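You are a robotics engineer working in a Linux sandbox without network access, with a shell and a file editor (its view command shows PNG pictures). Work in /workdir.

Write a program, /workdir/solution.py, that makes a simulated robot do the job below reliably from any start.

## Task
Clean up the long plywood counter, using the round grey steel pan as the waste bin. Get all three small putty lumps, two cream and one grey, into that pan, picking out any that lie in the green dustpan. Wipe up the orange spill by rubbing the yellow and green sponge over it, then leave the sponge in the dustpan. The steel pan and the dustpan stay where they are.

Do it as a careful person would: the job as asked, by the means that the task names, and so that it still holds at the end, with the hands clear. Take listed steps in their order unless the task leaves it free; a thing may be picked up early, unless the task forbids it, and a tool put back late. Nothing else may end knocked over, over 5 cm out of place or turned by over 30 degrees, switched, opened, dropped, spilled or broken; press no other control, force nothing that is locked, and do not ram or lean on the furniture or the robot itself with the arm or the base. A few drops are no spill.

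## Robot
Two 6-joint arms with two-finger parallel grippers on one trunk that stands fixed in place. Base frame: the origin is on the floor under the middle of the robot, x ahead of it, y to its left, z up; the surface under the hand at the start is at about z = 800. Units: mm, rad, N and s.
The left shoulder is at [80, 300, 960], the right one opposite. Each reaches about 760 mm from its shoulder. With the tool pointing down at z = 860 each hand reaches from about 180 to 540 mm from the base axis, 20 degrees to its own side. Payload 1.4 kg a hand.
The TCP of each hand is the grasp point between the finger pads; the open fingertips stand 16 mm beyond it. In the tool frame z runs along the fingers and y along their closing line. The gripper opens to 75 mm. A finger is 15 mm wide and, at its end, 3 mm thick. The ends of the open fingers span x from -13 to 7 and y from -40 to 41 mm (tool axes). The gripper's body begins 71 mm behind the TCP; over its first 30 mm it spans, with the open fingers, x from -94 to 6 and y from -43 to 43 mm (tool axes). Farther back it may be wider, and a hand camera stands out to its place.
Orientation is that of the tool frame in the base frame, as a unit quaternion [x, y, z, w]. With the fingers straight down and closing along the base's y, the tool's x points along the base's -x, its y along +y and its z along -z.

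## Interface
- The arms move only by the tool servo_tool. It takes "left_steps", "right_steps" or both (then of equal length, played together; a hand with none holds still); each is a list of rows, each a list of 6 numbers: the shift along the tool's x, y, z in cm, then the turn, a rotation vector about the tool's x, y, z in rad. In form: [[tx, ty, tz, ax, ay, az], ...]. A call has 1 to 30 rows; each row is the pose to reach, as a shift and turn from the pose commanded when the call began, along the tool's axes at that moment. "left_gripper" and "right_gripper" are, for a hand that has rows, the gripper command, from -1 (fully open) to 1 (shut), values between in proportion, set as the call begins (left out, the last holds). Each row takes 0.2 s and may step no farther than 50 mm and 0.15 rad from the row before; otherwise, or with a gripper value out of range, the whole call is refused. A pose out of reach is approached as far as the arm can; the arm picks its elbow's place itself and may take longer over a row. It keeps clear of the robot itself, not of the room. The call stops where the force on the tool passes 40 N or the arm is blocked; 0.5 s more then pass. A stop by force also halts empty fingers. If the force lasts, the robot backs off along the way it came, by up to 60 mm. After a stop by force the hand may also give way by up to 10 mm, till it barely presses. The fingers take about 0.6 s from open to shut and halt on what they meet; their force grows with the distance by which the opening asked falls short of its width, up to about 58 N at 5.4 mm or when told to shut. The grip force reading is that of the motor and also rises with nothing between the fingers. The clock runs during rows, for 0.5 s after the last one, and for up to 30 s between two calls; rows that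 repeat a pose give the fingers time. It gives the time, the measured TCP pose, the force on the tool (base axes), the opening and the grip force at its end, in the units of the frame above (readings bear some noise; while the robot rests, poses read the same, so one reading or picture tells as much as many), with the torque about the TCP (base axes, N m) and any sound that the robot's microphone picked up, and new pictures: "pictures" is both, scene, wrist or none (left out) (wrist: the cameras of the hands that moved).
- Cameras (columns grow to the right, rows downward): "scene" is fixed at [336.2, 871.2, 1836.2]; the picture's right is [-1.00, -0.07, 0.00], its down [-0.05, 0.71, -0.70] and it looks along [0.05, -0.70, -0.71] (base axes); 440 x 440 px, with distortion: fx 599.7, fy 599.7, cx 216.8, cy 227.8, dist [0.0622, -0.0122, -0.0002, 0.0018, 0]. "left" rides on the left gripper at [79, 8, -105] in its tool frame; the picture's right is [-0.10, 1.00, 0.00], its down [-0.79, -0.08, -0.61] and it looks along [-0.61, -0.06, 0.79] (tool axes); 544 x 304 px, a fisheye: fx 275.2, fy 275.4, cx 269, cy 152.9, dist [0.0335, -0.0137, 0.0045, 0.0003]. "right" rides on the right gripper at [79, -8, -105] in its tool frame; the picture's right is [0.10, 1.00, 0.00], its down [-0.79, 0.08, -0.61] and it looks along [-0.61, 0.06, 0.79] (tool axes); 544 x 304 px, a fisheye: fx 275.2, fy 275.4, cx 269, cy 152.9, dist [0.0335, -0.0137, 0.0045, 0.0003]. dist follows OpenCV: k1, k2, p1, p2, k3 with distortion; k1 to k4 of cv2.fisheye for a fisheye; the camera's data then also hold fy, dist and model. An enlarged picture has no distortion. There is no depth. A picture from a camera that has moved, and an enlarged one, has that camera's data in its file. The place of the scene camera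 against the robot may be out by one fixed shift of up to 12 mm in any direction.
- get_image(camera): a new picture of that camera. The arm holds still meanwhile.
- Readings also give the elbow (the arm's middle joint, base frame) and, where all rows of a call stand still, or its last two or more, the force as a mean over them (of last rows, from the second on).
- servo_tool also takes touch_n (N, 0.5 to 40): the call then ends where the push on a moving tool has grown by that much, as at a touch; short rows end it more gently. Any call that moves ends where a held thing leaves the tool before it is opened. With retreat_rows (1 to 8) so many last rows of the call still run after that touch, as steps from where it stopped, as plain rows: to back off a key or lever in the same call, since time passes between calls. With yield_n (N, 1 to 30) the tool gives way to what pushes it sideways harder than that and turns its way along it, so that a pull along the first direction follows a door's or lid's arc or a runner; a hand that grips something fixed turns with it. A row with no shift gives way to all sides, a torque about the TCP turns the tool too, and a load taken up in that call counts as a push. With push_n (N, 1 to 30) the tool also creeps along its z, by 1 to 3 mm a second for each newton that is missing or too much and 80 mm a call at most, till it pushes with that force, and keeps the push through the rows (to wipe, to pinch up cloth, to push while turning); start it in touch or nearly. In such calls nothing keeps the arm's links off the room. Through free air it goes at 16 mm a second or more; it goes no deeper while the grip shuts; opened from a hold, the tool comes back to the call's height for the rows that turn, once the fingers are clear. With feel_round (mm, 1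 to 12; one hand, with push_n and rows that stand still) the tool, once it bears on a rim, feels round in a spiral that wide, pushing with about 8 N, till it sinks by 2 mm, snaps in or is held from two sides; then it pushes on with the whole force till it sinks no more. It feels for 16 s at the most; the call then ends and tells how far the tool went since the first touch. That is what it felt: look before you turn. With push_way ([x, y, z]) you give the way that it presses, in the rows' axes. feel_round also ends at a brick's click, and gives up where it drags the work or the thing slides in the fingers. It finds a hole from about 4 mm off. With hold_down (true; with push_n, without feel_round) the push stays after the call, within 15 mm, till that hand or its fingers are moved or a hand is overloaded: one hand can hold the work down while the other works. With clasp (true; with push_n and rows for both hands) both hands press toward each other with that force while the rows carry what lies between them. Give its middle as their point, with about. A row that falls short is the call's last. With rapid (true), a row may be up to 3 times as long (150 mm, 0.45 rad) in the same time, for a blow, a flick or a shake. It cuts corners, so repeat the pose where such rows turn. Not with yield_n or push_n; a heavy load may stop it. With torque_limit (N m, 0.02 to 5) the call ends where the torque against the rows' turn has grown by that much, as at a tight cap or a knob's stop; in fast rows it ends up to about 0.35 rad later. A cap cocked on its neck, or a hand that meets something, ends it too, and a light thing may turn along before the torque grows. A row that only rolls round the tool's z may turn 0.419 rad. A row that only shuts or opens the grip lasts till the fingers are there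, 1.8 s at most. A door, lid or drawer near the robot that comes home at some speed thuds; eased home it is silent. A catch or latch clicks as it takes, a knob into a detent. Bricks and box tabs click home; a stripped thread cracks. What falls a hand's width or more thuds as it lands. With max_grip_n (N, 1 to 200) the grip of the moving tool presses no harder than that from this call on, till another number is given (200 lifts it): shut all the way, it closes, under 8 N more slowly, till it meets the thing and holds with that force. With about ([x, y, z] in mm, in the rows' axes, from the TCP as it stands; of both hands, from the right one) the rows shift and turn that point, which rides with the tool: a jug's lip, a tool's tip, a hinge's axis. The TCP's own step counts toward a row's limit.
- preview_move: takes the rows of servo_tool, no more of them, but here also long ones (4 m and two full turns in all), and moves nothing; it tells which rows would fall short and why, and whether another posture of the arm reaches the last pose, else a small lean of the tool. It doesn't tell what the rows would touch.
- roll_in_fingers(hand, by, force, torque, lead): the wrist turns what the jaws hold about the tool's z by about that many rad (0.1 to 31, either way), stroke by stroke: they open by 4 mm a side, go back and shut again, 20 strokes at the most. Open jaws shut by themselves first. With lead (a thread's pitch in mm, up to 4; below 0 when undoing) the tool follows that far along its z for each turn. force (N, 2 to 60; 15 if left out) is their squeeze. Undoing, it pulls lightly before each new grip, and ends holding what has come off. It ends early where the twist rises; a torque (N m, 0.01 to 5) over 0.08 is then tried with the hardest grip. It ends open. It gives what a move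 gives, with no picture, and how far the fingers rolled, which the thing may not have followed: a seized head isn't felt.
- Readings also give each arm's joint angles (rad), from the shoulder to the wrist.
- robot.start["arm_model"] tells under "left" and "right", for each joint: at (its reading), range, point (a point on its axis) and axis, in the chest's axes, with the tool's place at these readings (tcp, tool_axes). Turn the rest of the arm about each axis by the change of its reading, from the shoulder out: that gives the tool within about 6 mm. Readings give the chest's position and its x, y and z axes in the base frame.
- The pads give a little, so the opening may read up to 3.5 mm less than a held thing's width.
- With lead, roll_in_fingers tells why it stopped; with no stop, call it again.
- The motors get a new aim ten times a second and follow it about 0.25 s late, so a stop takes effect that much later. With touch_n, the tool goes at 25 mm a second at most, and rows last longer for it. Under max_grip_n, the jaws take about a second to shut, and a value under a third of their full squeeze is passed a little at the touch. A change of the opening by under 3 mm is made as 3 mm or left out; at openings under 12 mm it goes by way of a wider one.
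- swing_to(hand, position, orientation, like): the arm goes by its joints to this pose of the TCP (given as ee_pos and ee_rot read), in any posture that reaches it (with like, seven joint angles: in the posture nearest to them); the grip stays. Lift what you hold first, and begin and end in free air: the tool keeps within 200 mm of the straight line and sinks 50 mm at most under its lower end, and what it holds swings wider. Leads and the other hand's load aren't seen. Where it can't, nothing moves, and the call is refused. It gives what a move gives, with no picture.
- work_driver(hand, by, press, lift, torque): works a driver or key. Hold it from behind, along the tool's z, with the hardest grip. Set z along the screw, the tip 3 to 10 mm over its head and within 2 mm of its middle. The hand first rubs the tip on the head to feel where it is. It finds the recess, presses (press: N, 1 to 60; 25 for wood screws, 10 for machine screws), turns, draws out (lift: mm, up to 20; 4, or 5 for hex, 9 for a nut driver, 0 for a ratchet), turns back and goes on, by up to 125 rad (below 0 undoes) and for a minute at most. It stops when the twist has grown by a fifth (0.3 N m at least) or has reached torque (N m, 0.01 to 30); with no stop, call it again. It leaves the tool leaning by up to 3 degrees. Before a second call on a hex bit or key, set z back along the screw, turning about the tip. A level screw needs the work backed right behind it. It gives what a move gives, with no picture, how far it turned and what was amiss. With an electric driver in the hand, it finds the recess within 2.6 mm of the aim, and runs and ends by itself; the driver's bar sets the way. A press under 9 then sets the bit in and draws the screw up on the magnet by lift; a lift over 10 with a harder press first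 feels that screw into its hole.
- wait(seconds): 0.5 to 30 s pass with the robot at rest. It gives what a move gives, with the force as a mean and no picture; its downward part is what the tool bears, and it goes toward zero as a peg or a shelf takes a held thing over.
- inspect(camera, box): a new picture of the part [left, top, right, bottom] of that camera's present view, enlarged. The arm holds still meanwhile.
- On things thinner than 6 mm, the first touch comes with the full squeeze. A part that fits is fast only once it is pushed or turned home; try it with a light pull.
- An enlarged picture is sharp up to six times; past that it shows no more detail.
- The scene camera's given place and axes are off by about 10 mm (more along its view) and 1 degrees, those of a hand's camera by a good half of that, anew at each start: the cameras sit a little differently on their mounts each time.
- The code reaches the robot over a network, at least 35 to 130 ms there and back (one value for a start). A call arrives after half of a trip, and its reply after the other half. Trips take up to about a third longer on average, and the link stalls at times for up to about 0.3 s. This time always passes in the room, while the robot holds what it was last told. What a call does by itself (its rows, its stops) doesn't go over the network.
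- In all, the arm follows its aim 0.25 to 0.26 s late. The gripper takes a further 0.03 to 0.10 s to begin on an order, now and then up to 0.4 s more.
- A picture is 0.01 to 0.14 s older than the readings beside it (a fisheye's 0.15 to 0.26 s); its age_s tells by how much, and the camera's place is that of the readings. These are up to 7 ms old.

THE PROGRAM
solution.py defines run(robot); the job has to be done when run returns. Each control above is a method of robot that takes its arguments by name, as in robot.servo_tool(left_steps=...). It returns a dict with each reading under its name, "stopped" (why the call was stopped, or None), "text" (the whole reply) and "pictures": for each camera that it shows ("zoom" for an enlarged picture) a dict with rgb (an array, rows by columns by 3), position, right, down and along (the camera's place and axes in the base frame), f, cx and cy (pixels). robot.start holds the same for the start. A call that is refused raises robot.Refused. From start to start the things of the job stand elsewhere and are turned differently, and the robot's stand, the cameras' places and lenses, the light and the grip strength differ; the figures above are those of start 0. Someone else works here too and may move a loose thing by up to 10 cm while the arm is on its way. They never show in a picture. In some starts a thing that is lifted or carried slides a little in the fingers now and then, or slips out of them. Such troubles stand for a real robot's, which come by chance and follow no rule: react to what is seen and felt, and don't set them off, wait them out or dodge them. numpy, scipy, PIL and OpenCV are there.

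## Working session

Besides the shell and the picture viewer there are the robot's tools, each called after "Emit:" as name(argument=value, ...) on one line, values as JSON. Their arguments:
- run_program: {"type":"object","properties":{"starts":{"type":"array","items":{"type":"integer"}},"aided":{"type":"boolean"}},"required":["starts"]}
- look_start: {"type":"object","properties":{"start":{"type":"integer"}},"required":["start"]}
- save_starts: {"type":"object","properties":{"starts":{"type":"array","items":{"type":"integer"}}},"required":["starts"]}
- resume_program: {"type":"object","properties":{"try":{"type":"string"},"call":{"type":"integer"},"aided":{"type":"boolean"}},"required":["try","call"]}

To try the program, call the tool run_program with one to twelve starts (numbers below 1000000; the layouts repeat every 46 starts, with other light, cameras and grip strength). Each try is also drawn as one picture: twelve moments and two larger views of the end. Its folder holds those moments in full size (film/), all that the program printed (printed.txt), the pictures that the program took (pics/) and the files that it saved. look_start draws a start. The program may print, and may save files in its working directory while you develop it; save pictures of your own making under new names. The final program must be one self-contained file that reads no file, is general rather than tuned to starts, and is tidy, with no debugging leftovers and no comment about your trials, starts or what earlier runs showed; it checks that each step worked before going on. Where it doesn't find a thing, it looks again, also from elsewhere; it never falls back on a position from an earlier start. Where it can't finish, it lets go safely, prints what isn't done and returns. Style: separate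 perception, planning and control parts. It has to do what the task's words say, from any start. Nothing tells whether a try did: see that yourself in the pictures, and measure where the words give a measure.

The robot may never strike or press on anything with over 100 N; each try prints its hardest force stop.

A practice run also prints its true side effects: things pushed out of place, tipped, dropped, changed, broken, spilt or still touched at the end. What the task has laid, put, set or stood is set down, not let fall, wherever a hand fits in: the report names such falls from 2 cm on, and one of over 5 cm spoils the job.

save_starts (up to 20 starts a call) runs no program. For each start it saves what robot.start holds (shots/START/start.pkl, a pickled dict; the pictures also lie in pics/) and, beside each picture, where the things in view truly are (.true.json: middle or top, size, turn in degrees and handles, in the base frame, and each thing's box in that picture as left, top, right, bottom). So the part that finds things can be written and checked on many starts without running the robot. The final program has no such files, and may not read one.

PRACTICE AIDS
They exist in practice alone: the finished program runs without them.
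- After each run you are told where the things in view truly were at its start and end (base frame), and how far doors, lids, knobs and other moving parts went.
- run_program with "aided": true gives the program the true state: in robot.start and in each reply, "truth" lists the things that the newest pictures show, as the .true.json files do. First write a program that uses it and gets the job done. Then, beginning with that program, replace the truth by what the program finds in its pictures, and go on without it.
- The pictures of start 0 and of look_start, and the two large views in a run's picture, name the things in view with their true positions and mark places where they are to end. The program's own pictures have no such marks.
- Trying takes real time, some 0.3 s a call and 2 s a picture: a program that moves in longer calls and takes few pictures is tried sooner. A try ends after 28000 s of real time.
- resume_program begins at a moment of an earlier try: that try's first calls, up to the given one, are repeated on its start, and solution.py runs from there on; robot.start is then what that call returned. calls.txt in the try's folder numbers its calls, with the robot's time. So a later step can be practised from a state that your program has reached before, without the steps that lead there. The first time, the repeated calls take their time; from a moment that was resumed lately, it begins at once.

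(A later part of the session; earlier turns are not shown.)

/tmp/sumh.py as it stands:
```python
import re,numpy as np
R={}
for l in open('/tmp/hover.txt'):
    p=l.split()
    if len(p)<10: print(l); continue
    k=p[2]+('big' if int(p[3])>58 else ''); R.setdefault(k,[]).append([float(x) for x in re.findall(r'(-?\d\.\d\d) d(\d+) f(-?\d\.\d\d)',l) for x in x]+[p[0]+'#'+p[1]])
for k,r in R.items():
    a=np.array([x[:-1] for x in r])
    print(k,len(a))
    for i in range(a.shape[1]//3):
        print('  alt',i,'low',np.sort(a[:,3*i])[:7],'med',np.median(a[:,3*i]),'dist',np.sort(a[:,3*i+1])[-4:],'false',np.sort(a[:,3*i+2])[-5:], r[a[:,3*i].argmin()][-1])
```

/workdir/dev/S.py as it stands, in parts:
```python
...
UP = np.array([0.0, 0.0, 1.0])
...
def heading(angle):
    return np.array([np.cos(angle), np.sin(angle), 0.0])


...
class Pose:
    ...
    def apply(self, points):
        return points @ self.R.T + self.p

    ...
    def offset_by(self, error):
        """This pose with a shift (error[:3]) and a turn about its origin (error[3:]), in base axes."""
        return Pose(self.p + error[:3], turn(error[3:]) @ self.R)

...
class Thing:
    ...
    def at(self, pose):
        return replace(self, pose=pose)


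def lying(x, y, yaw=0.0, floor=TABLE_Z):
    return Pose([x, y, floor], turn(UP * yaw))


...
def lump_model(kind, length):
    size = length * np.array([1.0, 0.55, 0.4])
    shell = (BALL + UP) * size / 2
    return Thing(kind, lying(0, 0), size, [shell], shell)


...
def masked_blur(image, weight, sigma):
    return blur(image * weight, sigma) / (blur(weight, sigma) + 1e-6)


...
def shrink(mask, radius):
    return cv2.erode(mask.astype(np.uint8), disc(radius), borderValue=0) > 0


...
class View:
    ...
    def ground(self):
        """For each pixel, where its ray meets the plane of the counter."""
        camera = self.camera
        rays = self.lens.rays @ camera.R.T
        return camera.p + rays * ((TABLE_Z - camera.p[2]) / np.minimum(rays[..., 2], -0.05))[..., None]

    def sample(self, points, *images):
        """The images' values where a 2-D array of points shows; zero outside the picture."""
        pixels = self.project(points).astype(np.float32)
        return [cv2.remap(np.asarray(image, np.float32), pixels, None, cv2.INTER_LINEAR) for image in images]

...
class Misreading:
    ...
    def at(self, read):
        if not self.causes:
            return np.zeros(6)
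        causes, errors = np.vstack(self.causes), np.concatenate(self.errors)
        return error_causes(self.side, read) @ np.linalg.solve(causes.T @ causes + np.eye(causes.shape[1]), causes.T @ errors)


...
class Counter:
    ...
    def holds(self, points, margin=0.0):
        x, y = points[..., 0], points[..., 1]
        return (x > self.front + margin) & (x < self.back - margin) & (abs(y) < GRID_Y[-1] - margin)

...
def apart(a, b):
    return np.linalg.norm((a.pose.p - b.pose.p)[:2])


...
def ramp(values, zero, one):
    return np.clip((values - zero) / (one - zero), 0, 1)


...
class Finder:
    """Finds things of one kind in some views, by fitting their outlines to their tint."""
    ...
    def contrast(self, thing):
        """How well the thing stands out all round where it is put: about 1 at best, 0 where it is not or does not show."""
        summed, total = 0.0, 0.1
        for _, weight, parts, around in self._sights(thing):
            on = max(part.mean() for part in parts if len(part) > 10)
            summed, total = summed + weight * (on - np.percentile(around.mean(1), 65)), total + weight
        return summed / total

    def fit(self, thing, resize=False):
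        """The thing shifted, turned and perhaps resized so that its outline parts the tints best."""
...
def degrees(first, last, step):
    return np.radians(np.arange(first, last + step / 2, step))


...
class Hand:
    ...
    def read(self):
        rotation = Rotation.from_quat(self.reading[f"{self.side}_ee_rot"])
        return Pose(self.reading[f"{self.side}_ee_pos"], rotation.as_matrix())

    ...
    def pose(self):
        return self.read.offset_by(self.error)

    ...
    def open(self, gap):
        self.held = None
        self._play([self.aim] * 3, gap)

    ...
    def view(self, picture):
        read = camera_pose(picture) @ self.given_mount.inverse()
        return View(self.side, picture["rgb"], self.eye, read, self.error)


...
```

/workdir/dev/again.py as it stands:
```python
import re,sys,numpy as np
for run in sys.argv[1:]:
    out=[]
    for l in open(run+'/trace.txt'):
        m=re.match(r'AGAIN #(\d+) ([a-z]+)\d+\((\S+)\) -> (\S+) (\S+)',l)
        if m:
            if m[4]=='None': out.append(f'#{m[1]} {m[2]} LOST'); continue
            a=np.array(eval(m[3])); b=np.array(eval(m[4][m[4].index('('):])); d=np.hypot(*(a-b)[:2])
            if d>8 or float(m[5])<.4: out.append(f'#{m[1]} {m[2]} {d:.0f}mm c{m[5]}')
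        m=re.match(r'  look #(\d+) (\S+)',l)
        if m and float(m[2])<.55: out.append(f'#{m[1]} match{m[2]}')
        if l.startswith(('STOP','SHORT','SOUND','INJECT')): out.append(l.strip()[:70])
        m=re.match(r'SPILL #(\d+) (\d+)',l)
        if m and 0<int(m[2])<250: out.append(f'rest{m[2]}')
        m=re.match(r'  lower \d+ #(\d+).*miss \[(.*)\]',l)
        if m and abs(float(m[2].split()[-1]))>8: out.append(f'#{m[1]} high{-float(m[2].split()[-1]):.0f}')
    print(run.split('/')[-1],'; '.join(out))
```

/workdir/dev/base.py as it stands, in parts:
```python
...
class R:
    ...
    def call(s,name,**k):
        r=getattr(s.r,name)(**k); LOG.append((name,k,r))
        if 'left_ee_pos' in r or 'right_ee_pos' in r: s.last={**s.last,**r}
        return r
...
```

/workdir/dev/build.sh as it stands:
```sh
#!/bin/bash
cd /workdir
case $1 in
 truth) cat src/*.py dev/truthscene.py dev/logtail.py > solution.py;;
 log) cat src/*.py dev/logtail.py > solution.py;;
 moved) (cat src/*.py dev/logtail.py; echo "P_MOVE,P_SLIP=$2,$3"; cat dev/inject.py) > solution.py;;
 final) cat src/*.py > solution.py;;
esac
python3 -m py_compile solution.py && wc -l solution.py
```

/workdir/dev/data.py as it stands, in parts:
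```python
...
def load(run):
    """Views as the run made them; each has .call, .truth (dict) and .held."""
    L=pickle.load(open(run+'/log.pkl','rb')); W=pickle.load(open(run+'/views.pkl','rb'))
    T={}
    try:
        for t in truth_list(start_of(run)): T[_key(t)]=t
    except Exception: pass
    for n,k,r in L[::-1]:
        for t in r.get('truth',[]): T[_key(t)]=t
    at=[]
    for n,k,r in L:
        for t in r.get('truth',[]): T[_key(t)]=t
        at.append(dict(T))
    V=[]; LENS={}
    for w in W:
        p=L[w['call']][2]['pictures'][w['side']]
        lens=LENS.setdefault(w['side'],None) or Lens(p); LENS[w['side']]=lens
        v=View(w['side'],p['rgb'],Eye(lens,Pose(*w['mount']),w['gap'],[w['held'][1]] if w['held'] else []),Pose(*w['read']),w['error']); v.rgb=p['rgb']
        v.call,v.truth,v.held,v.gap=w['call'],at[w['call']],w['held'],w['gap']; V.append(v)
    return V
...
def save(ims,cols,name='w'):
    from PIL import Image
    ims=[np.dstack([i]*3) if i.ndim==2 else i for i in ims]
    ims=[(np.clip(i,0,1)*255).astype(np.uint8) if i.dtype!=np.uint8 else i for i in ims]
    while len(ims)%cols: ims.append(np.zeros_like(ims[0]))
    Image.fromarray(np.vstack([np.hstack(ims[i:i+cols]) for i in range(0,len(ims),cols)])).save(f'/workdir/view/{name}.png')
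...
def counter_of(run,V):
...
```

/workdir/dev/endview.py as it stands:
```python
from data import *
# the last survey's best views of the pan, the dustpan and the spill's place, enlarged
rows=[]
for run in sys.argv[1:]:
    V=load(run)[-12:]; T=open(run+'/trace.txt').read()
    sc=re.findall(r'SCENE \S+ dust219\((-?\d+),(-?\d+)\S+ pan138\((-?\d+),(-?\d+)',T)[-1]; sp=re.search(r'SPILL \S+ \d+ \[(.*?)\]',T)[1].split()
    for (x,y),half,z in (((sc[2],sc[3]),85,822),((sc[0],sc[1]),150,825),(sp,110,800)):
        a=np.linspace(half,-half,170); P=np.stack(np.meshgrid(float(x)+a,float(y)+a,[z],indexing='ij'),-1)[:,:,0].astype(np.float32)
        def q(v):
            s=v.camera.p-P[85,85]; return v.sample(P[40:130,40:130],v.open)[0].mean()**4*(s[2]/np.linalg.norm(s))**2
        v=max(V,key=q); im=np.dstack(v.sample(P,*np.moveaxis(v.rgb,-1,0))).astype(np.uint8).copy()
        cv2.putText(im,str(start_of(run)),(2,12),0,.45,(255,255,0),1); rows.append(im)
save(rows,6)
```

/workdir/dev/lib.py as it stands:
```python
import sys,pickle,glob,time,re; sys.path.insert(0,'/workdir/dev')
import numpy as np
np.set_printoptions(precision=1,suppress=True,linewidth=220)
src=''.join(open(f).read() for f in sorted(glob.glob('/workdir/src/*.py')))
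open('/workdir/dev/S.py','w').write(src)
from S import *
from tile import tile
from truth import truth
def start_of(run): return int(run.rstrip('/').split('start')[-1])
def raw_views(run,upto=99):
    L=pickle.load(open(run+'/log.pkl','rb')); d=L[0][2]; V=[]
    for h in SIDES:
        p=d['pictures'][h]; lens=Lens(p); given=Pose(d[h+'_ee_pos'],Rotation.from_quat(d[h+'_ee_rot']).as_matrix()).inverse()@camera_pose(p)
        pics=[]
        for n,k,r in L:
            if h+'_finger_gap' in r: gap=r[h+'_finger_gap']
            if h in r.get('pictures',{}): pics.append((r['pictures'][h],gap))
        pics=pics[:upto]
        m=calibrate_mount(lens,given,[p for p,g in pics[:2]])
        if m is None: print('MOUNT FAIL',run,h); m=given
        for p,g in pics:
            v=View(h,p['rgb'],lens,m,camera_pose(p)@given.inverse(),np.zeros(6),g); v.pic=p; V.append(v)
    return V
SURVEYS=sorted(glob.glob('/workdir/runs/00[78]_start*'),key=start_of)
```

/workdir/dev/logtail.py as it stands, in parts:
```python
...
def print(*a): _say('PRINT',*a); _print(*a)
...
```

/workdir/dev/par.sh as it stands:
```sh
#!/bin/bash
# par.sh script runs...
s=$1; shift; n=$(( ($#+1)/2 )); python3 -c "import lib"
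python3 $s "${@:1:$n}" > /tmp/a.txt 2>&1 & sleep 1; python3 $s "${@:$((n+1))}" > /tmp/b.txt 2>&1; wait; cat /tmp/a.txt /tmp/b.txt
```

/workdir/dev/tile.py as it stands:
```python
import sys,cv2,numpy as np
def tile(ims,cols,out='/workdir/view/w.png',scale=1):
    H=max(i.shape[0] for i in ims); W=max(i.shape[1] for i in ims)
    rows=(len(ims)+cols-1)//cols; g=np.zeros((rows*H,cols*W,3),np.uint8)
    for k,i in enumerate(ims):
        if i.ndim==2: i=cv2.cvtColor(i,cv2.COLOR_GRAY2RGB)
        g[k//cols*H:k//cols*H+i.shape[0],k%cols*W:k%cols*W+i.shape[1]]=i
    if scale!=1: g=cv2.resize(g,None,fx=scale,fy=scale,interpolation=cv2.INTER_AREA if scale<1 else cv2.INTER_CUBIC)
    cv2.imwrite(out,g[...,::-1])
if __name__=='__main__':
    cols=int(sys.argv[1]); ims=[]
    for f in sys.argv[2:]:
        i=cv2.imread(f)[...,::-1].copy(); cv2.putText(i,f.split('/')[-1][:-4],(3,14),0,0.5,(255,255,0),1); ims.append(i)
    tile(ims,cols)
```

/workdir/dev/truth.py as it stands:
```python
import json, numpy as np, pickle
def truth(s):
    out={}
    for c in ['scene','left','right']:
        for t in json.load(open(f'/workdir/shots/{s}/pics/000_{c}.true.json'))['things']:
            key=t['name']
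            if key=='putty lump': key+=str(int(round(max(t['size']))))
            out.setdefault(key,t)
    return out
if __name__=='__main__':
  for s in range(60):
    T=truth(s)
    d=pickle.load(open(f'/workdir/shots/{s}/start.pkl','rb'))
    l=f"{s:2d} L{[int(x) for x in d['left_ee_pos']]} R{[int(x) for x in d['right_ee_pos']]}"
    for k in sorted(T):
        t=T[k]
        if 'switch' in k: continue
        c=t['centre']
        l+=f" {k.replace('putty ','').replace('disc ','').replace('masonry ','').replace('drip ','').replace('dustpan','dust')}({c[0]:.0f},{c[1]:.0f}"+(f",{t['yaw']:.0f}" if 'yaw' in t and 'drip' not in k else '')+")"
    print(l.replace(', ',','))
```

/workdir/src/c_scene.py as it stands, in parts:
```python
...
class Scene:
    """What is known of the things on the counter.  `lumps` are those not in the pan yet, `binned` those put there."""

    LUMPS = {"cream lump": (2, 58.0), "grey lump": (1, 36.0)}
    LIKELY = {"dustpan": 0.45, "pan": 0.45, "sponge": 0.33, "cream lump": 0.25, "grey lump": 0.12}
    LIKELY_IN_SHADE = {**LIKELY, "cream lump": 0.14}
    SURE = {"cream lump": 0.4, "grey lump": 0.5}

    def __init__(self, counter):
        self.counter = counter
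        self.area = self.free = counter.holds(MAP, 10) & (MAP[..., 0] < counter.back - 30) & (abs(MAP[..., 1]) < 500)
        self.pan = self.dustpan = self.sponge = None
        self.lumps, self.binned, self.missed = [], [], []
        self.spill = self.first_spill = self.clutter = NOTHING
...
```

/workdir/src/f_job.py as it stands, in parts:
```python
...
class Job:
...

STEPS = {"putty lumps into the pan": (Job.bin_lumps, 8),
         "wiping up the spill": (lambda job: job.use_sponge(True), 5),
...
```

View /workdir/view/w.png

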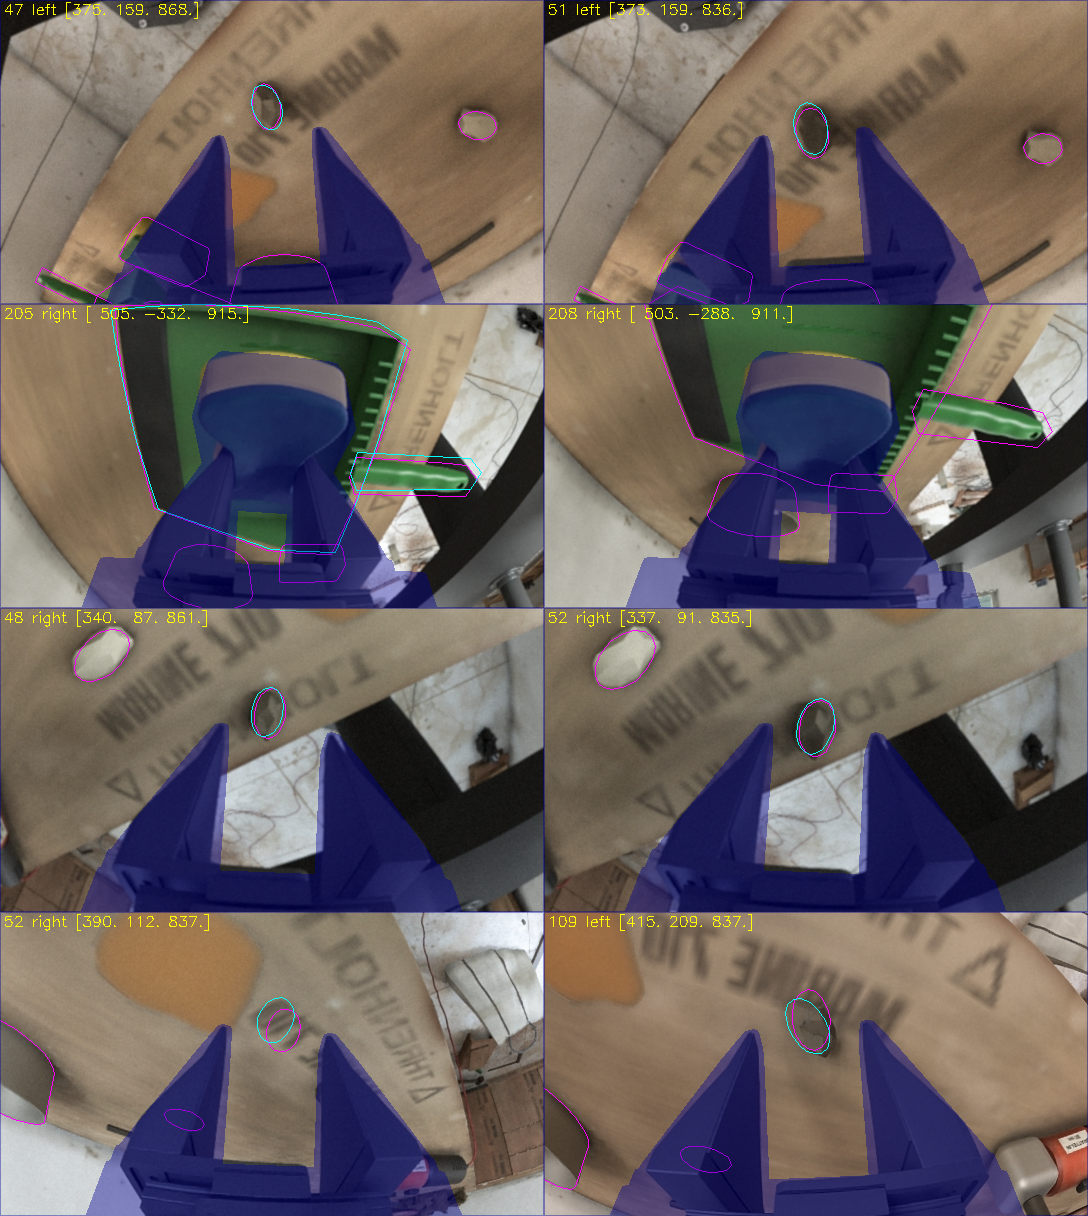

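```bash
cd /workdir/dev; cat > t_x.py <<'E'
from data import *
run='../runs/022_start232'; V=load(run); ims=[]
a=np.linspace(150,-150,170); P=np.stack(np.meshgrid(502+a,-270+a,[836],indexing='ij'),-1)[:,:,0].astype(np.float32)
for v in V[-13:-1]:
    im=np.dstack(v.sample(P,*np.moveaxis(v.rgb,-1,0))).astype(np.uint8).copy(); cv2.putText(im,str(v.call),(2,12),0,.45,(255,255,0),1); ims.append(im)
save(ims,6)
L=pickle.load(open(run+'/log.pkl','rb'))
for i in range(217,224): r=L[i][2]; print(i,L[i][0],r['t'],r.get('right_ee_pos'),r.get('right_contact_force'),r.get('right_finger_gap'),r.get('right_gripper_force'),np.degrees(Rotation.from_quat(r['right_ee_rot']).as_euler('xyz')))
E
python3 t_x.py; ls ../runs/022_start232/film
```

```text
217 servo_tool 468.6 [506.3, -273.5, 834.8] [0.8, 0.0, 2.4] 32.4 10.3 [-177.3   21.   -90.7]
218 servo_tool 469.6 [506.9, -273.9, 832.7] [1.5, -1.0, 2.5] 32.4 10.5 [-177.1   21.   -90.6]
219 servo_tool 470.7 [506.8, -274.1, 830.9] [2.8, 0.7, 3.7] 32.8 10.5 [-177.    21.   -90.6]
220 servo_tool 472.7 [506.6, -274.6, 831.9] [-0.2, 1.2, 0.5] 74.9 0.1 [-176.9   21.   -90.6]
221 servo_tool 476.0 [502.9, -290.9, 922.5] [2.4, 0.3, -1.9] 74.9 0.0 [-178.5   20.8  -91.3]
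222 servo_tool 482.4 [268.8, -384.8, 997.7] [1.6, -1.4, 1.6] 74.9 0.1 [179.5   3.1 179.6]
223 servo_tool 483.9 [268.8, -384.8, 997.7] [2.5, -0.7, 1.5] 74.9 0.1 [179.5   3.1 179.6]
00_0s.png
01_25s.png
02_44s.png
03_66s.png
04_121s.png
05_160s.png
06_191s.png
07_247s.png
08_316s.png
09_396s.png
10_467s.png
11_555s.png
```

View /workdir/view/w.png

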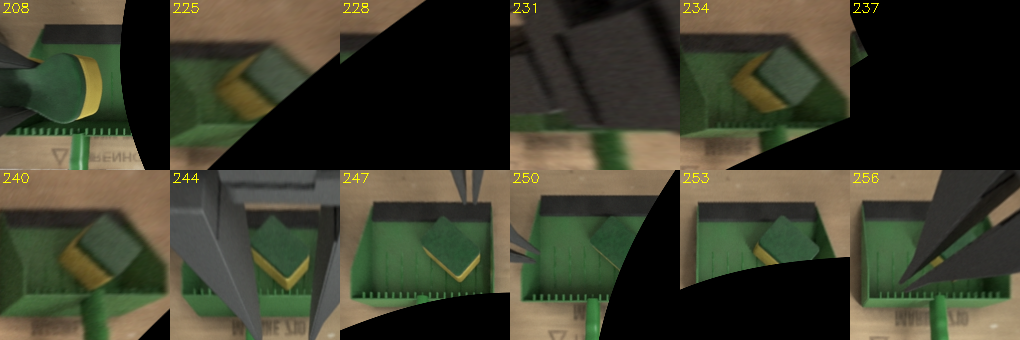

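```bash
cd /workdir/dev; cat > t_rel.py <<'E'
from lib import *
for run in sys.argv[1:]:
    T=open(run+'/trace.txt').read(); W=pickle.load(open(run+'/views.pkl','rb'))
    m=re.findall(r'OPEN #(\d+) \S+ (\w) \[(.*?)\]',T)[-1]; n=int(m[0]); side={'l':'left','r':'right'}[m[1]]
    w=[w for w in W if w['call']<n][-1]
    if not w['held'] or w['held'][0]!='sponge': continue
    r=pickle.load(open(run+'/log.pkl','rb'))[n][2]; H=Pose(r[side+'_ee_pos'],Rotation.from_quat(r[side+'_ee_rot']).as_matrix()).offset_by(w['error'])
    P=H.apply(w['held'][1]); c=(P.max(0)+P.min(0))/2; ax=np.linalg.svd(P-P.mean(0),full_matrices=False)[2][0]
    x,y,a=map(float,re.findall(r'SCENE.*spon90\((-?\d+),(-?\d+),(-?\d+)\)',T)[-1])
    d=np.array([x,y,0])-c*[1,1,0]
    print(run[8:],side[0],'shift along/across',round(d@np.cross(H.R[:,1],UP)),round(d@H.R[:,1]),'turn',round((a-np.degrees(np.arctan2(ax[1],ax[0]))+90)%180-90),'tilt',round(np.degrees(np.arccos(-H.R[2,2]))),'low',round(P[:,2].min()-804),flush=True)
E
python3 t_rel.py ../runs/01[568]_start* ../runs/02[12]_*
```

```text
015_start101 r shift along/across -13 -5 turn -87 tilt 16 low -2
015_start102 r shift along/across -4 -4 turn -1 tilt 25 low -5
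016_start104 r shift along/across -53 255 turn 84 tilt 25 low 0
016_start105 r shift along/across -2 1 turn -5 tilt 25 low -4
016_start121 r shift along/across -4 -9 turn -1 tilt 20 low -4
016_start126 r shift along/across 7 0 turn -3 tilt 31 low 6
016_start135 r shift along/across 0 4 turn -1 tilt 25 low -1
016_start97 r shift along/across 5 -5 turn -2 tilt 30 low -1
018_start150 r shift along/across 1 -1 turn -4 tilt 31 low -2
018_start151 r shift along/across -1 2 turn -1 tilt 25 low -3
018_start152 r shift along/across 0 1 turn 0 tilt 30 low 2
018_start153 r shift along/across 2 2 turn 3 tilt 10 low 0
018_start154 r shift along/across 6 0 turn 0 tilt 20 low -3
021_start255 r shift along/across 3 1 turn 0 tilt 30 low 1
022_start230 r shift along/across 2 -6 turn -1 tilt 25 low -2
022_start231 r shift along/across 7 -2 turn 3 tilt 19 low -3
022_start232 r shift along/across -41 -18 turn -42 tilt 20 low 0
022_start233 r shift along/across 3 12 turn -3 tilt 10 low -2
022_start234 r shift along/across 2 0 turn 0 tilt 25 low -4
```

```bash
cd /workdir/dev; cat > t_x.py <<'E'
from data import *
ims=[]
for run in ['../runs/015_start101','../runs/022_start232','../runs/022_start233']:
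    V=load(run); T=open(run+'/trace.txt').read(); x,y=map(float,re.findall(r'SCENE \S+ dust219\((-?\d+),(-?\d+)',T)[-1])
    ims+=[V[-13].rgb,V[-2].rgb if 0 else V[-5].rgb]
    n=int(re.findall(r'OPEN #(\d+)',T)[-1]); L=pickle.load(open(run+'/log.pkl','rb'))
    for i in range(n-3,n+3): r=L[i][2]; print(i,r['t'],r.get('right_ee_pos'),r.get('right_contact_force'),r.get('right_moment'),r.get('right_finger_gap'),r.get('right_gripper_force'),np.degrees(Rotation.from_quat(r['right_ee_rot']).as_euler('xyz')))
    print(re.findall(r'SCENE.*',T)[-1])
save(ims,2)
E
python3 t_x.py
```

```text
233 457.8 [444.2, -253.3, 834.9] [-0.9, 0.1, 0.8] [-0.03, 0.04, 0.02] 33.6 9.6 [-174.8   12.2 -175.2]
234 458.9 [446.7, -253.6, 828.9] [-0.8, -0.6, 1.7] [-0.08, 0.04, 0.0] 33.6 10.1 [-175.    12.8 -175.4]
235 459.9 [446.8, -252.9, 826.8] [4.4, 1.7, 2.6] [-0.02, 0.08, -0.01] 33.6 10.2 [-175.    13.1 -175.3]
236 461.2 [446.6, -252.9, 825.7] [-1.3, 0.5, 1.5] [-0.02, -0.04, 0.0] 75.2 0.0 [-175.2   12.9 -175.4]
237 464.4 [431.7, -254.3, 917.3] [0.1, 0.0, -3.0] [0.01, -0.04, 0.01] 75.2 0.0 [-175.    11.3 -175.2]
238 467.5 [276.4, -376.9, 998.0] [2.9, 0.5, 0.0] [-0.01, -0.05, -0.06] 75.2 0.1 [-174.9   -2.7 -177.1]
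SCENE #352 dust219(446,-268,-2) pan138(553,48,0) spon90(433,-260,93) binned 3 spill 0 clutter 5835 []
217 468.6 [506.3, -273.5, 834.8] [0.8, 0.0, 2.4] [0.01, 0.04, 0.03] 32.4 10.3 [-177.3   21.   -90.7]
218 469.6 [506.9, -273.9, 832.7] [1.5, -1.0, 2.5] [0.03, 0.03, 0.05] 32.4 10.5 [-177.1   21.   -90.6]
219 470.7 [506.8, -274.1, 830.9] [2.8, 0.7, 3.7] [0.02, 0.05, 0.02] 32.8 10.5 [-177.    21.   -90.6]
220 472.7 [506.6, -274.6, 831.9] [-0.2, 1.2, 0.5] [-0.02, 0.02, 0.01] 74.9 0.1 [-176.9   21.   -90.6]
221 476.0 [502.9, -290.9, 922.5] [2.4, 0.3, -1.9] [-0.01, -0.03, -0.03] 74.9 0.0 [-178.5   20.8  -91.3]
222 482.4 [268.8, -384.8, 997.7] [1.6, -1.4, 1.6] [0.02, 0.01, 0.04] 74.9 0.1 [179.5   3.1 179.6]
SCENE #260 dust219(502,-270,-0) pan138(572,-12,0) spon90(521,-314,-132) binned 3 spill 0 clutter 6064 []
217 467.6 [505.2, -318.5, 832.2] [-3.0, 1.0, 1.5] [0.01, 0.02, 0.0] 35.9 10.4 [-179.8   13.7  135.9]
218 468.6 [505.5, -318.2, 829.7] [2.1, -0.1, 1.8] [-0.04, 0.03, 0.0] 35.9 10.2 [-179.9   13.9  135.9]
219 469.6 [505.3, -318.5, 826.8] [5.2, 0.4, 3.0] [-0.04, 0.03, -0.06] 36.0 11.0 [-180.    14.   135.9]
220 471.1 [504.1, -318.8, 825.9] [2.3, 1.0, 2.4] [-0.05, 0.02, -0.02] 75.0 0.1 [180.   13.8 135.9]
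221 474.4 [496.2, -312.1, 918.4] [1.7, -0.4, -1.9] [0.03, -0.03, 0.07] 75.0 0.0 [-178.8   12.6  136.4]
222 478.2 [268.8, -384.6, 997.2] [3.2, -0.2, 1.5] [-0.04, -0.02, -0.04] 75.0 0.0 [-177.3    2.  -178.5]
SCENE #260 dust219(498,-322,-0) pan138(588,-34,0) spon90(514,-312,-48) binned 3 spill 0 clutter 5941 []
```

View /workdir/view/w.png

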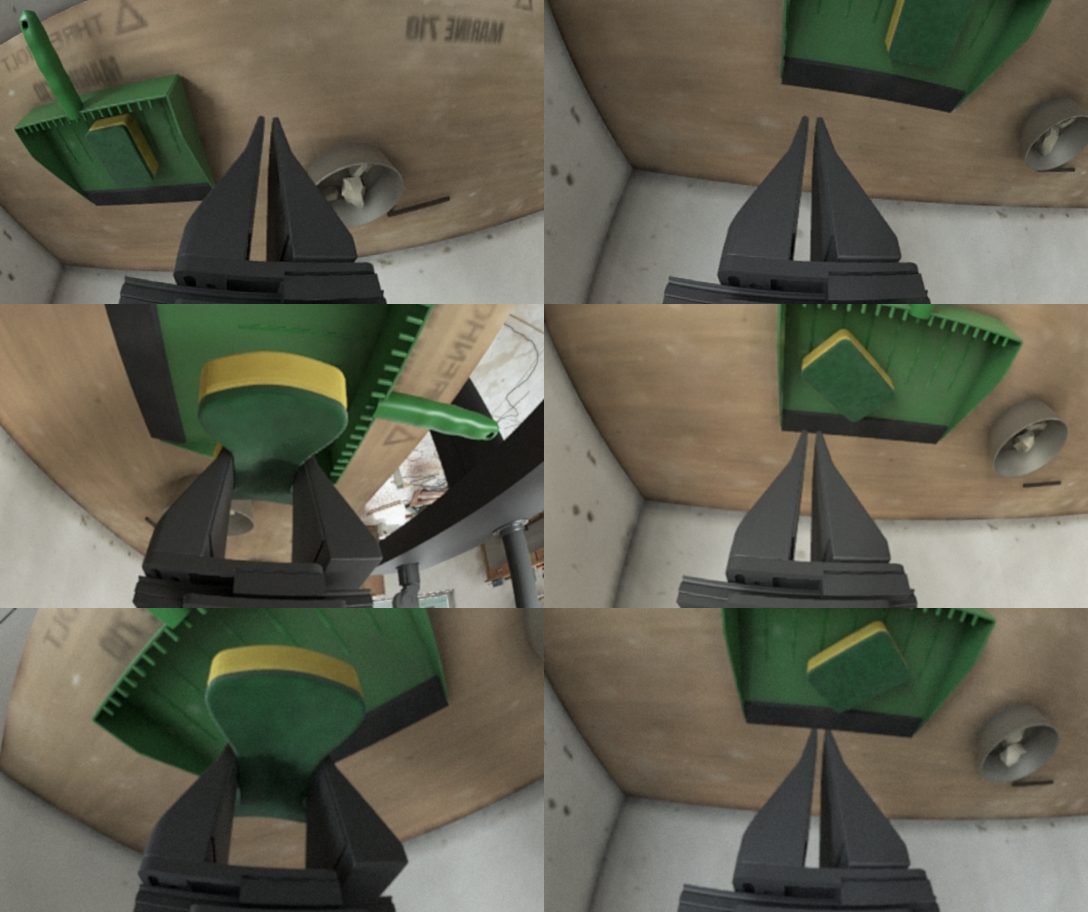

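```bash
cd /workdir/dev; cat > t_hover.py <<'E'
from data import *
import S
def parse(tok):
    m=re.match(r'([a-z]+)(\d+)\((-?\d+),(-?\d+),(-?\d+)\)',tok)
    k,l,x,y,a=m.groups(); M=lump_model('grey lump' if k=='grey' else 'cream lump',float(l))
    return M.at(lying(float(x),float(y),np.radians(float(a))))
old=S.tint
def tint2(view,name):
    light,warm,green=view.light,view.warm,view.green
    plain=ramp(abs(green),0.16,0.08); lit=shrink(plain>.5,2)*ramp(light,-1.7,-1.4)
    dark=masked_blur(light,view.wood,20)-light; cool=masked_blur(warm,view.wood,20)-warm
    R={'d2':lambda:lit*np.clip((.3*dark-warm)/.14,-.7,1.6),'g2':lambda:lit*np.clip(-warm/.12,-.5,1.2)*ramp(light,.25,-.1),
       'c2':lambda:lit*np.clip(cool/.1,-.5,1.2),'d3':lambda:lit*np.clip((.15*dark+cool)/.14,-.7,1.3)}
    return R[name]().astype(np.float32) if name in R else old(view,name)
S.tint=tint2
ALT={'grey lump':[['grey','dull'],['g2','d2'],['c2','d2'],['d3'],['d2']]}
g=np.random.default_rng(0)
for run in sys.argv[1:]:
    V=load(run); C=counter_of(run,V); byc={v.call:v for v in V}
    for l in open(run+'/trace.txt'):
        m=re.match(r'AGAIN #(\d+) ((?:grey)\S+) -> (\S+)',l)
        if not m or (start_of(run),int(m[1])) in ((161,47),(161,50),(231,48),(231,52)): continue
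        v=byc[int(m[1])]; t=parse(m[3] if m[3]!='None' else m[2]); out=[]
        offs=[t.at(lying(*(t.pose.p+heading(a)*55)[:2],t.yaw)) for a in g.uniform(0,6.3,4)]
        for looks in ALT[t.kind]:
            F=Finder(looks,[v],[v.open&C.holds(v.ground(),2)]); f=F.fit(t)
            fa=max([F.contrast(q) for q in map(F.fit,offs) if apart(q,t)>35]+[0])
            out.append(f'{F.contrast(f):.2f} d{apart(f,t):.0f} f{fa:.2f}')
        print(run[8:],m[1],t.kind[:4],f'{t.size[0]:.0f}',' | '.join(out),flush=True)
E
./par.sh t_hover.py $(ls -d ../runs/01[45689]_start* ../runs/02[12]_*) > /tmp/hover.txt; python3 /tmp/sumh.py; sed -i 's/np.sort(a\[:,3\*i+2\])\[-5:\]/np.sort(a[:,3*i+2])[-9:],np.median(a[:,3*i+2])/' /tmp/sumh.py
```

```text
grey 52
  alt 0 low [0.15 0.21 0.32 0.33 0.33 0.34 0.34] med 0.525 dist [3. 4. 4. 5.] false [0.36 0.36 0.38 0.42 0.45] 022_start232#51
  alt 1 low [0.27 0.28 0.29 0.31 0.34 0.34 0.35] med 0.5700000000000001 dist [3. 3. 4. 5.] false [0.36 0.36 0.38 0.43 0.43] 015_start101#47
  alt 2 low [0.25 0.27 0.28 0.32 0.33 0.35 0.36] med 0.545 dist [3. 4. 4. 5.] false [0.25 0.28 0.3  0.42 0.67] 022_start233#52
  alt 3 low [0.23 0.25 0.26 0.27 0.28 0.28 0.29] med 0.485 dist [4. 4. 4. 5.] false [0.24 0.26 0.35 0.41 0.67] 022_start233#52
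  alt 4 low [0.36 0.38 0.39 0.44 0.45 0.45 0.45] med 0.68 dist [4. 4. 7. 8.] false [0.43 0.46 0.49 0.5  0.51] 015_start101#47
```

```bash
cd /workdir; for r in runs/021_start255 runs/022_*; do stat -c '%y %n' $r/solution.py $r/trace.txt $r/film.png | cut -c12-19,36- | tr '\n' ' '; echo; done; python3 - <<'E'
def rep(a,b):
    global s
    assert s.count(a)==1,(a,s.count(a)); s=s.replace(a,b)
p='src/c_scene.py'; s=open(p).read()
rep('''{**LIKELY, "cream lump": 0.14}''','''{**LIKELY, "cream lump": 0.14, "grey lump": 0.07}''')
open(p,'w').write(s)
p='src/f_job.py'; s=open(p).read()
rep('''(Job.bin_lumps, 8)''','''(Job.bin_lumps, 12)''')
open(p,'w').write(s)
E
dev/build.sh log
```

```text
16:00:12 runs/021_start255/solution.py 16:44:11 runs/021_start255/trace.txt 00:00:00 runs/021_start255/film.png 
16:50:38 runs/022_start230/solution.py 17:30:05 runs/022_start230/trace.txt 00:00:00 runs/022_start230/film.png 
16:51:09 runs/022_start231/solution.py 17:33:10 runs/022_start231/trace.txt 00:00:00 runs/022_start231/film.png 
16:50:06 runs/022_start232/solution.py 17:33:27 runs/022_start232/trace.txt 00:00:00 runs/022_start232/film.png 
16:50:32 runs/022_start233/solution.py 17:31:12 runs/022_start233/trace.txt 00:00:00 runs/022_start233/film.png 
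16:50:33 runs/022_start234/solution.py 17:32:38 runs/022_start234/trace.txt 00:00:00 runs/022_start234/film.png 
1617 solution.py
```

Emit:
run_program(starts=[236,237,249,257,266])

```text
start 236: the program ran to its end; ended at 569 s after 269 calls; force stops 0; side effects: none; picture: runs/023_start236/film.png
truly, at the start (base frame, mm): putty lump middle [500.0, -320.0, 818.0], turned -90.0 degrees; drip pan middle [580.0, -52.0, 825.0], turned -174.0 degrees; putty lump middle [473.0, 213.0, 810.0], turned 131.0 degrees; putty lump middle [431.0, 282.0, 807.0], turned -40.0 degrees; sponge middle [388.0, -115.0, 816.0]; dustpan middle [462.0, -320.0, 832.0], turned 0.0 degrees; disc sander switch middle [426.0, 480.0, 871.0], slid to -0.0 (shut 0.0, open 12.0); disc sander middle [423.0, 486.0, 856.0], turned -58.0 degrees; masonry bit middle [720.0, 149.0, 805.0], turned -82.0 degrees
truly, at the end (base frame, mm): putty lump middle [585.0, -35.0, 818.0], turned 43.0 degrees; drip pan middle [580.0, -51.0, 825.0], turned -175.0 degrees; putty lump middle [562.0, -85.0, 814.0], turned 164.0 degrees; putty lump middle [611.0, -66.0, 811.0], turned -24.0 degrees; sponge middle [503.0, -321.0, 820.0]; dustpan middle [462.0, -320.0, 832.0], turned 0.0 degrees; disc sander switch middle [426.0, 480.0, 871.0], slid to -0.0 (shut 0.0, open 12.0); disc sander middle [423.0, 486.0, 856.0], turned -58.0 degrees; chalk line reel middle [373.0, 745.0, 813.0], turned -80.0 degrees
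truly, parts that move: disc sander switch slides from 0 (shut) to 12 (open) mm: -0 at the start, -0 to -0 on the way, -0 at the end
Done.

start 237: the program ran to its end; ended at 538 s after 260 calls; force stops 0; side effects: none; picture: runs/023_start237/film.png
truly, at the start (base frame, mm): putty lump middle [500.0, -320.0, 818.0], turned -90.0 degrees; drip pan middle [566.0, -30.0, 825.0], turned 23.0 degrees; putty lump middle [450.0, 240.0, 810.0], turned -106.0 degrees; putty lump middle [348.0, 187.0, 807.0], turned 56.0 degrees; sponge middle [368.0, -109.0, 816.0]; dustpan middle [462.0, -320.0, 832.0], turned 0.0 degrees; disc sander switch middle [426.0, 480.0, 871.0], slid to -0.0 (shut 0.0, open 12.0); disc sander middle [423.0, 486.0, 856.0], turned -58.0 degrees; masonry bit middle [720.0, 149.0, 805.0], turned -82.0 degrees
truly, at the end (base frame, mm): putty lump middle [586.0, -16.0, 818.0], turned 50.0 degrees; drip pan middle [566.0, -30.0, 825.0], turned 23.0 degrees; putty lump middle [538.0, -22.0, 814.0], turned 137.0 degrees; putty lump middle [586.0, -59.0, 811.0], turned 146.0 degrees; sponge middle [499.0, -322.0, 820.0]; dustpan middle [462.0, -320.0, 832.0], turned 0.0 degrees; disc sander switch middle [426.0, 480.0, 871.0], slid to -0.0 (shut 0.0, open 12.0); disc sander middle [423.0, 486.0, 856.0], turned -58.0 degrees; chalk line reel middle [373.0, 745.0, 813.0], turned -80.0 degrees
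truly, parts that move: disc sander switch slides from 0 (shut) to 12 (open) mm: -0 at the start, -0 to -0 on the way, -0 at the end
Done.

start 249: the program ran to its end; ended at 580 s after 279 calls; force stops 0; side effects: none; picture: runs/023_start249/film.png
truly, at the start (base frame, mm): putty lump middle [450.0, -220.0, 818.0], turned -90.0 degrees; drip pan middle [530.0, 135.0, 825.0], turned -149.0 degrees; putty lump middle [335.0, 223.0, 810.0], turned 91.0 degrees; putty lump middle [423.0, 367.0, 807.0], turned -106.0 degrees; sponge middle [370.0, -49.0, 816.0]; dustpan middle [412.0, -220.0, 832.0], turned 0.0 degrees; disc sander switch middle [376.0, 580.0, 871.0], slid to -0.0 (shut 0.0, open 12.0); disc sander middle [373.0, 586.0, 856.0], turned -58.0 degrees; masonry bit middle [670.0, 249.0, 805.0], turned -82.0 degrees
truly, at the end (base frame, mm): putty lump middle [525.0, 146.0, 816.0], turned -99.0 degrees; drip pan middle [530.0, 135.0, 825.0], turned -149.0 degrees; putty lump middle [558.0, 111.0, 814.0], turned 104.0 degrees; sponge middle [410.0, -247.0, 820.0]; dustpan middle [407.0, -222.0, 832.0], turned 0.0 degrees; disc sander switch middle [376.0, 580.0, 871.0], slid to -0.0 (shut 0.0, open 12.0); disc sander middle [373.0, 586.0, 856.0], turned -58.0 degrees; socket box plug middle [130.0, -667.0, 1220.0], turned -180.0 degrees
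truly, parts that move: disc sander switch slides from 0 (shut) to 12 (open) mm: -0 at the start, -0 to -0 on the way, -0 at the end
Done.

start 257: the program ran to its end; ended at 539 s after 260 calls; force stops 0; side effects: none; picture: runs/023_start257/film.png
truly, at the start (base frame, mm): putty lump middle [500.0, -320.0, 818.0], turned -90.0 degrees; drip pan middle [635.0, -52.0, 825.0], turned -78.0 degrees; putty lump middle [497.0, 246.0, 810.0], turned -13.0 degrees; putty lump middle [399.0, 251.0, 807.0], turned -103.0 degrees; sponge middle [420.0, -143.0, 816.0]; dustpan middle [462.0, -320.0, 832.0], turned 0.0 degrees; disc sander switch middle [426.0, 480.0, 871.0], slid to -0.0 (shut 0.0, open 12.0); disc sander middle [423.0, 486.0, 856.0], turned -58.0 degrees; masonry bit middle [720.0, 149.0, 805.0], turned -82.0 degrees; socket box plug middle [180.0, -767.0, 1220.0], turned -180.0 degrees
truly, at the end (base frame, mm): putty lump middle [650.0, -37.0, 818.0], turned 40.0 degrees; drip pan middle [635.0, -52.0, 825.0], turned -78.0 degrees; putty lump middle [631.0, -91.0, 816.0], turned -37.0 degrees; sponge middle [497.0, -319.0, 820.0]; dustpan middle [462.0, -320.0, 832.0], turned 0.0 degrees; disc sander switch middle [426.0, 480.0, 871.0], slid to -0.0 (shut 0.0, open 12.0); disc sander middle [423.0, 486.0, 856.0], turned -58.0 degrees; chalk line reel middle [373.0, 745.0, 813.0], turned -80.0 degrees; socket box plug middle [180.0, -767.0, 1220.0], turned -180.0 degrees
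truly, parts that move: disc sander switch slides from 0 (shut) to 12 (open) mm: -0 at the start, -0 to -0 on the way, -0 at the end
Done.

start 266: the program ran to its end; ended at 541 s after 268 calls; force stops 0; side effects: none; picture: runs/023_start266/film.png
truly, at the start (base frame, mm): putty lump middle [550.0, -270.0, 818.0], turned -90.0 degrees; drip pan middle [690.0, -4.0, 825.0], turned 1.0 degrees; putty lump middle [562.0, 295.0, 810.0], turned 80.0 degrees; putty lump middle [445.0, 164.0, 807.0], turned -1.0 degrees; sponge middle [471.0, -78.0, 816.0]; dustpan middle [512.0, -270.0, 832.0], turned 0.0 degrees; disc sander switch middle [476.0, 530.0, 871.0], slid to -0.0 (shut 0.0, open 12.0); disc sander middle [473.0, 536.0, 856.0], turned -58.0 degrees; masonry bit middle [770.0, 199.0, 805.0], turned -82.0 degrees
truly, at the end (base frame, mm): putty lump middle [691.0, 10.0, 818.0], turned 53.0 degrees; drip pan middle [691.0, -4.0, 825.0], turned 1.0 degrees; putty lump middle [736.0, 13.0, 816.0], turned 108.0 degrees; putty lump middle [713.0, -23.0, 811.0], turned -9.0 degrees; sponge middle [555.0, -273.0, 820.0]; dustpan middle [512.0, -270.0, 832.0], turned 0.0 degrees; disc sander switch middle [476.0, 530.0, 871.0], slid to -0.0 (shut 0.0, open 12.0); disc sander middle [473.0, 536.0, 856.0], turned -58.0 degrees
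truly, parts that move: disc sander switch slides from 0 (shut) to 12 (open) mm: -0 at the start, -0 to -0 on the way, -0 at the end
Done.
```

```bash
cd /workdir/dev; python3 again.py ../runs/023_*; python3 t_rel.py ../runs/023_*; python3 endview.py ../runs/023_*; cp ../view/w.png /tmp/a.png; cat > t_x.py <<'E'
from data import *
from PIL import Image
run='../runs/023_start249'
V=load(run); T=open(run+'/trace.txt').read()
n=int(re.findall(r'OPEN #(\d+)',T)[-1]); L=pickle.load(open(run+'/log.pkl','rb'))
for i in range(n-8,n+3): r=L[i][2]; print(i,r['t'],r.get('right_ee_pos'),r.get('right_contact_force'),r.get('right_moment'),r.get('right_finger_gap'),r.get('right_gripper_force'),np.degrees(Rotation.from_quat(r['right_ee_rot']).as_euler('xyz')))
print(*re.findall(r'SCENE.*|AGAIN.*dust.*|SQUEEZE.*',T)[-4:],sep='\n')
a=np.array(Image.open('/tmp/a.png')); b=np.hstack([V[-13].rgb,V[-2].rgb])[:,:a.shape[1]]
Image.fromarray(np.vstack([a,b])).save('../view/w.png')
E
python3 t_x.py
```

```text
023_start236 #51 grey 129mm c0.67; #54 grey 122mm c0.69; #62 grey 1mm c0.24; #140 high15
023_start237 #48 grey 1mm c0.38; #51 grey 3mm c0.34
023_start249 #86 crea 124mm c0.70; #89 crea 124mm c0.77; #97 crea 1mm c0.38
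023_start257 #94 match0.25
023_start266 
023_start236 r shift along/across 3 0 turn 0 tilt 14 low -4
023_start237 r shift along/across -1 -1 turn 3 tilt 15 low 2
023_start249 r shift along/across 4 -53 turn -9 tilt 27 low 3
023_start257 r shift along/across 1 -4 turn 0 tilt 27 low -6
023_start266 r shift along/across 2 -2 turn 0 tilt 20 low 0
231 489.6 [450.4, -204.4, 876.8] [0.5, 1.1, 0.0] [0.07, 0.04, 0.0] 3.4 9.7 [-169.    25.4  128.2]
232 490.8 [449.9, -205.7, 869.8] [-0.4, 0.3, 2.6] [0.03, 0.07, -0.03] 3.4 10.4 [-169.    25.4  128.2]
233 492.0 [450.2, -208.1, 863.0] [-0.2, 1.0, 0.9] [0.07, 0.03, -0.04] 3.4 10.7 [-168.5   25.3  128.8]
234 493.3 [451.7, -209.5, 856.8] [-1.5, -0.7, 1.0] [0.07, 0.02, -0.02] 3.4 9.9 [-168.5   25.3  128.8]
235 494.6 [451.3, -209.5, 851.0] [-0.7, 1.3, 2.8] [0.04, 0.07, -0.08] 3.4 10.5 [-168.7   25.3  128.8]
236 495.8 [451.5, -211.4, 846.6] [-0.4, -0.2, 2.3] [0.02, 0.06, -0.01] 3.4 10.5 [-168.9   25.4  128.6]
237 496.8 [452.4, -211.6, 844.1] [-0.3, 1.8, 2.2] [0.03, -0.01, -0.02] 3.4 10.1 [-169.2   25.5  128.6]
238 497.8 [452.9, -212.5, 842.8] [-0.2, 1.1, 3.9] [0.01, 0.03, -0.02] 3.4 10.0 [-169.1   25.4  128.7]
239 499.6 [454.5, -214.5, 840.3] [-1.4, -0.3, 2.0] [0.05, 0.04, -0.07] 74.8 0.0 [-169.    25.8  128.6]
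240 502.9 [444.2, -193.5, 928.8] [0.5, -1.3, -1.7] [-0.04, -0.02, 0.05] 74.8 0.0 [-166.8   25.   129.7]
241 507.9 [274.1, -382.9, 998.4] [4.0, -0.4, 1.1] [-0.02, -0.03, -0.09] 74.8 0.1 [-178.8   -1.9 -175.8]
SCENE #192 dust219(448,-221,-1) pan138(530,132,0) spon90(368,-51,-176) binned 3 spill 398 clutter 5383 []
SQUEEZE #202 t411 r [364.  -48.1 832.6] lag [-1.3 -3.2 -5.6] gap 29.1 10.1
AGAIN #226 dust219(448,-221,-1) -> dust219(450,-217,-1) 0.74
SCENE #279 dust219(444,-222,-1) pan138(530,132,0) spon90(410,-247,111) binned 3 spill 0 clutter 5230 []
```

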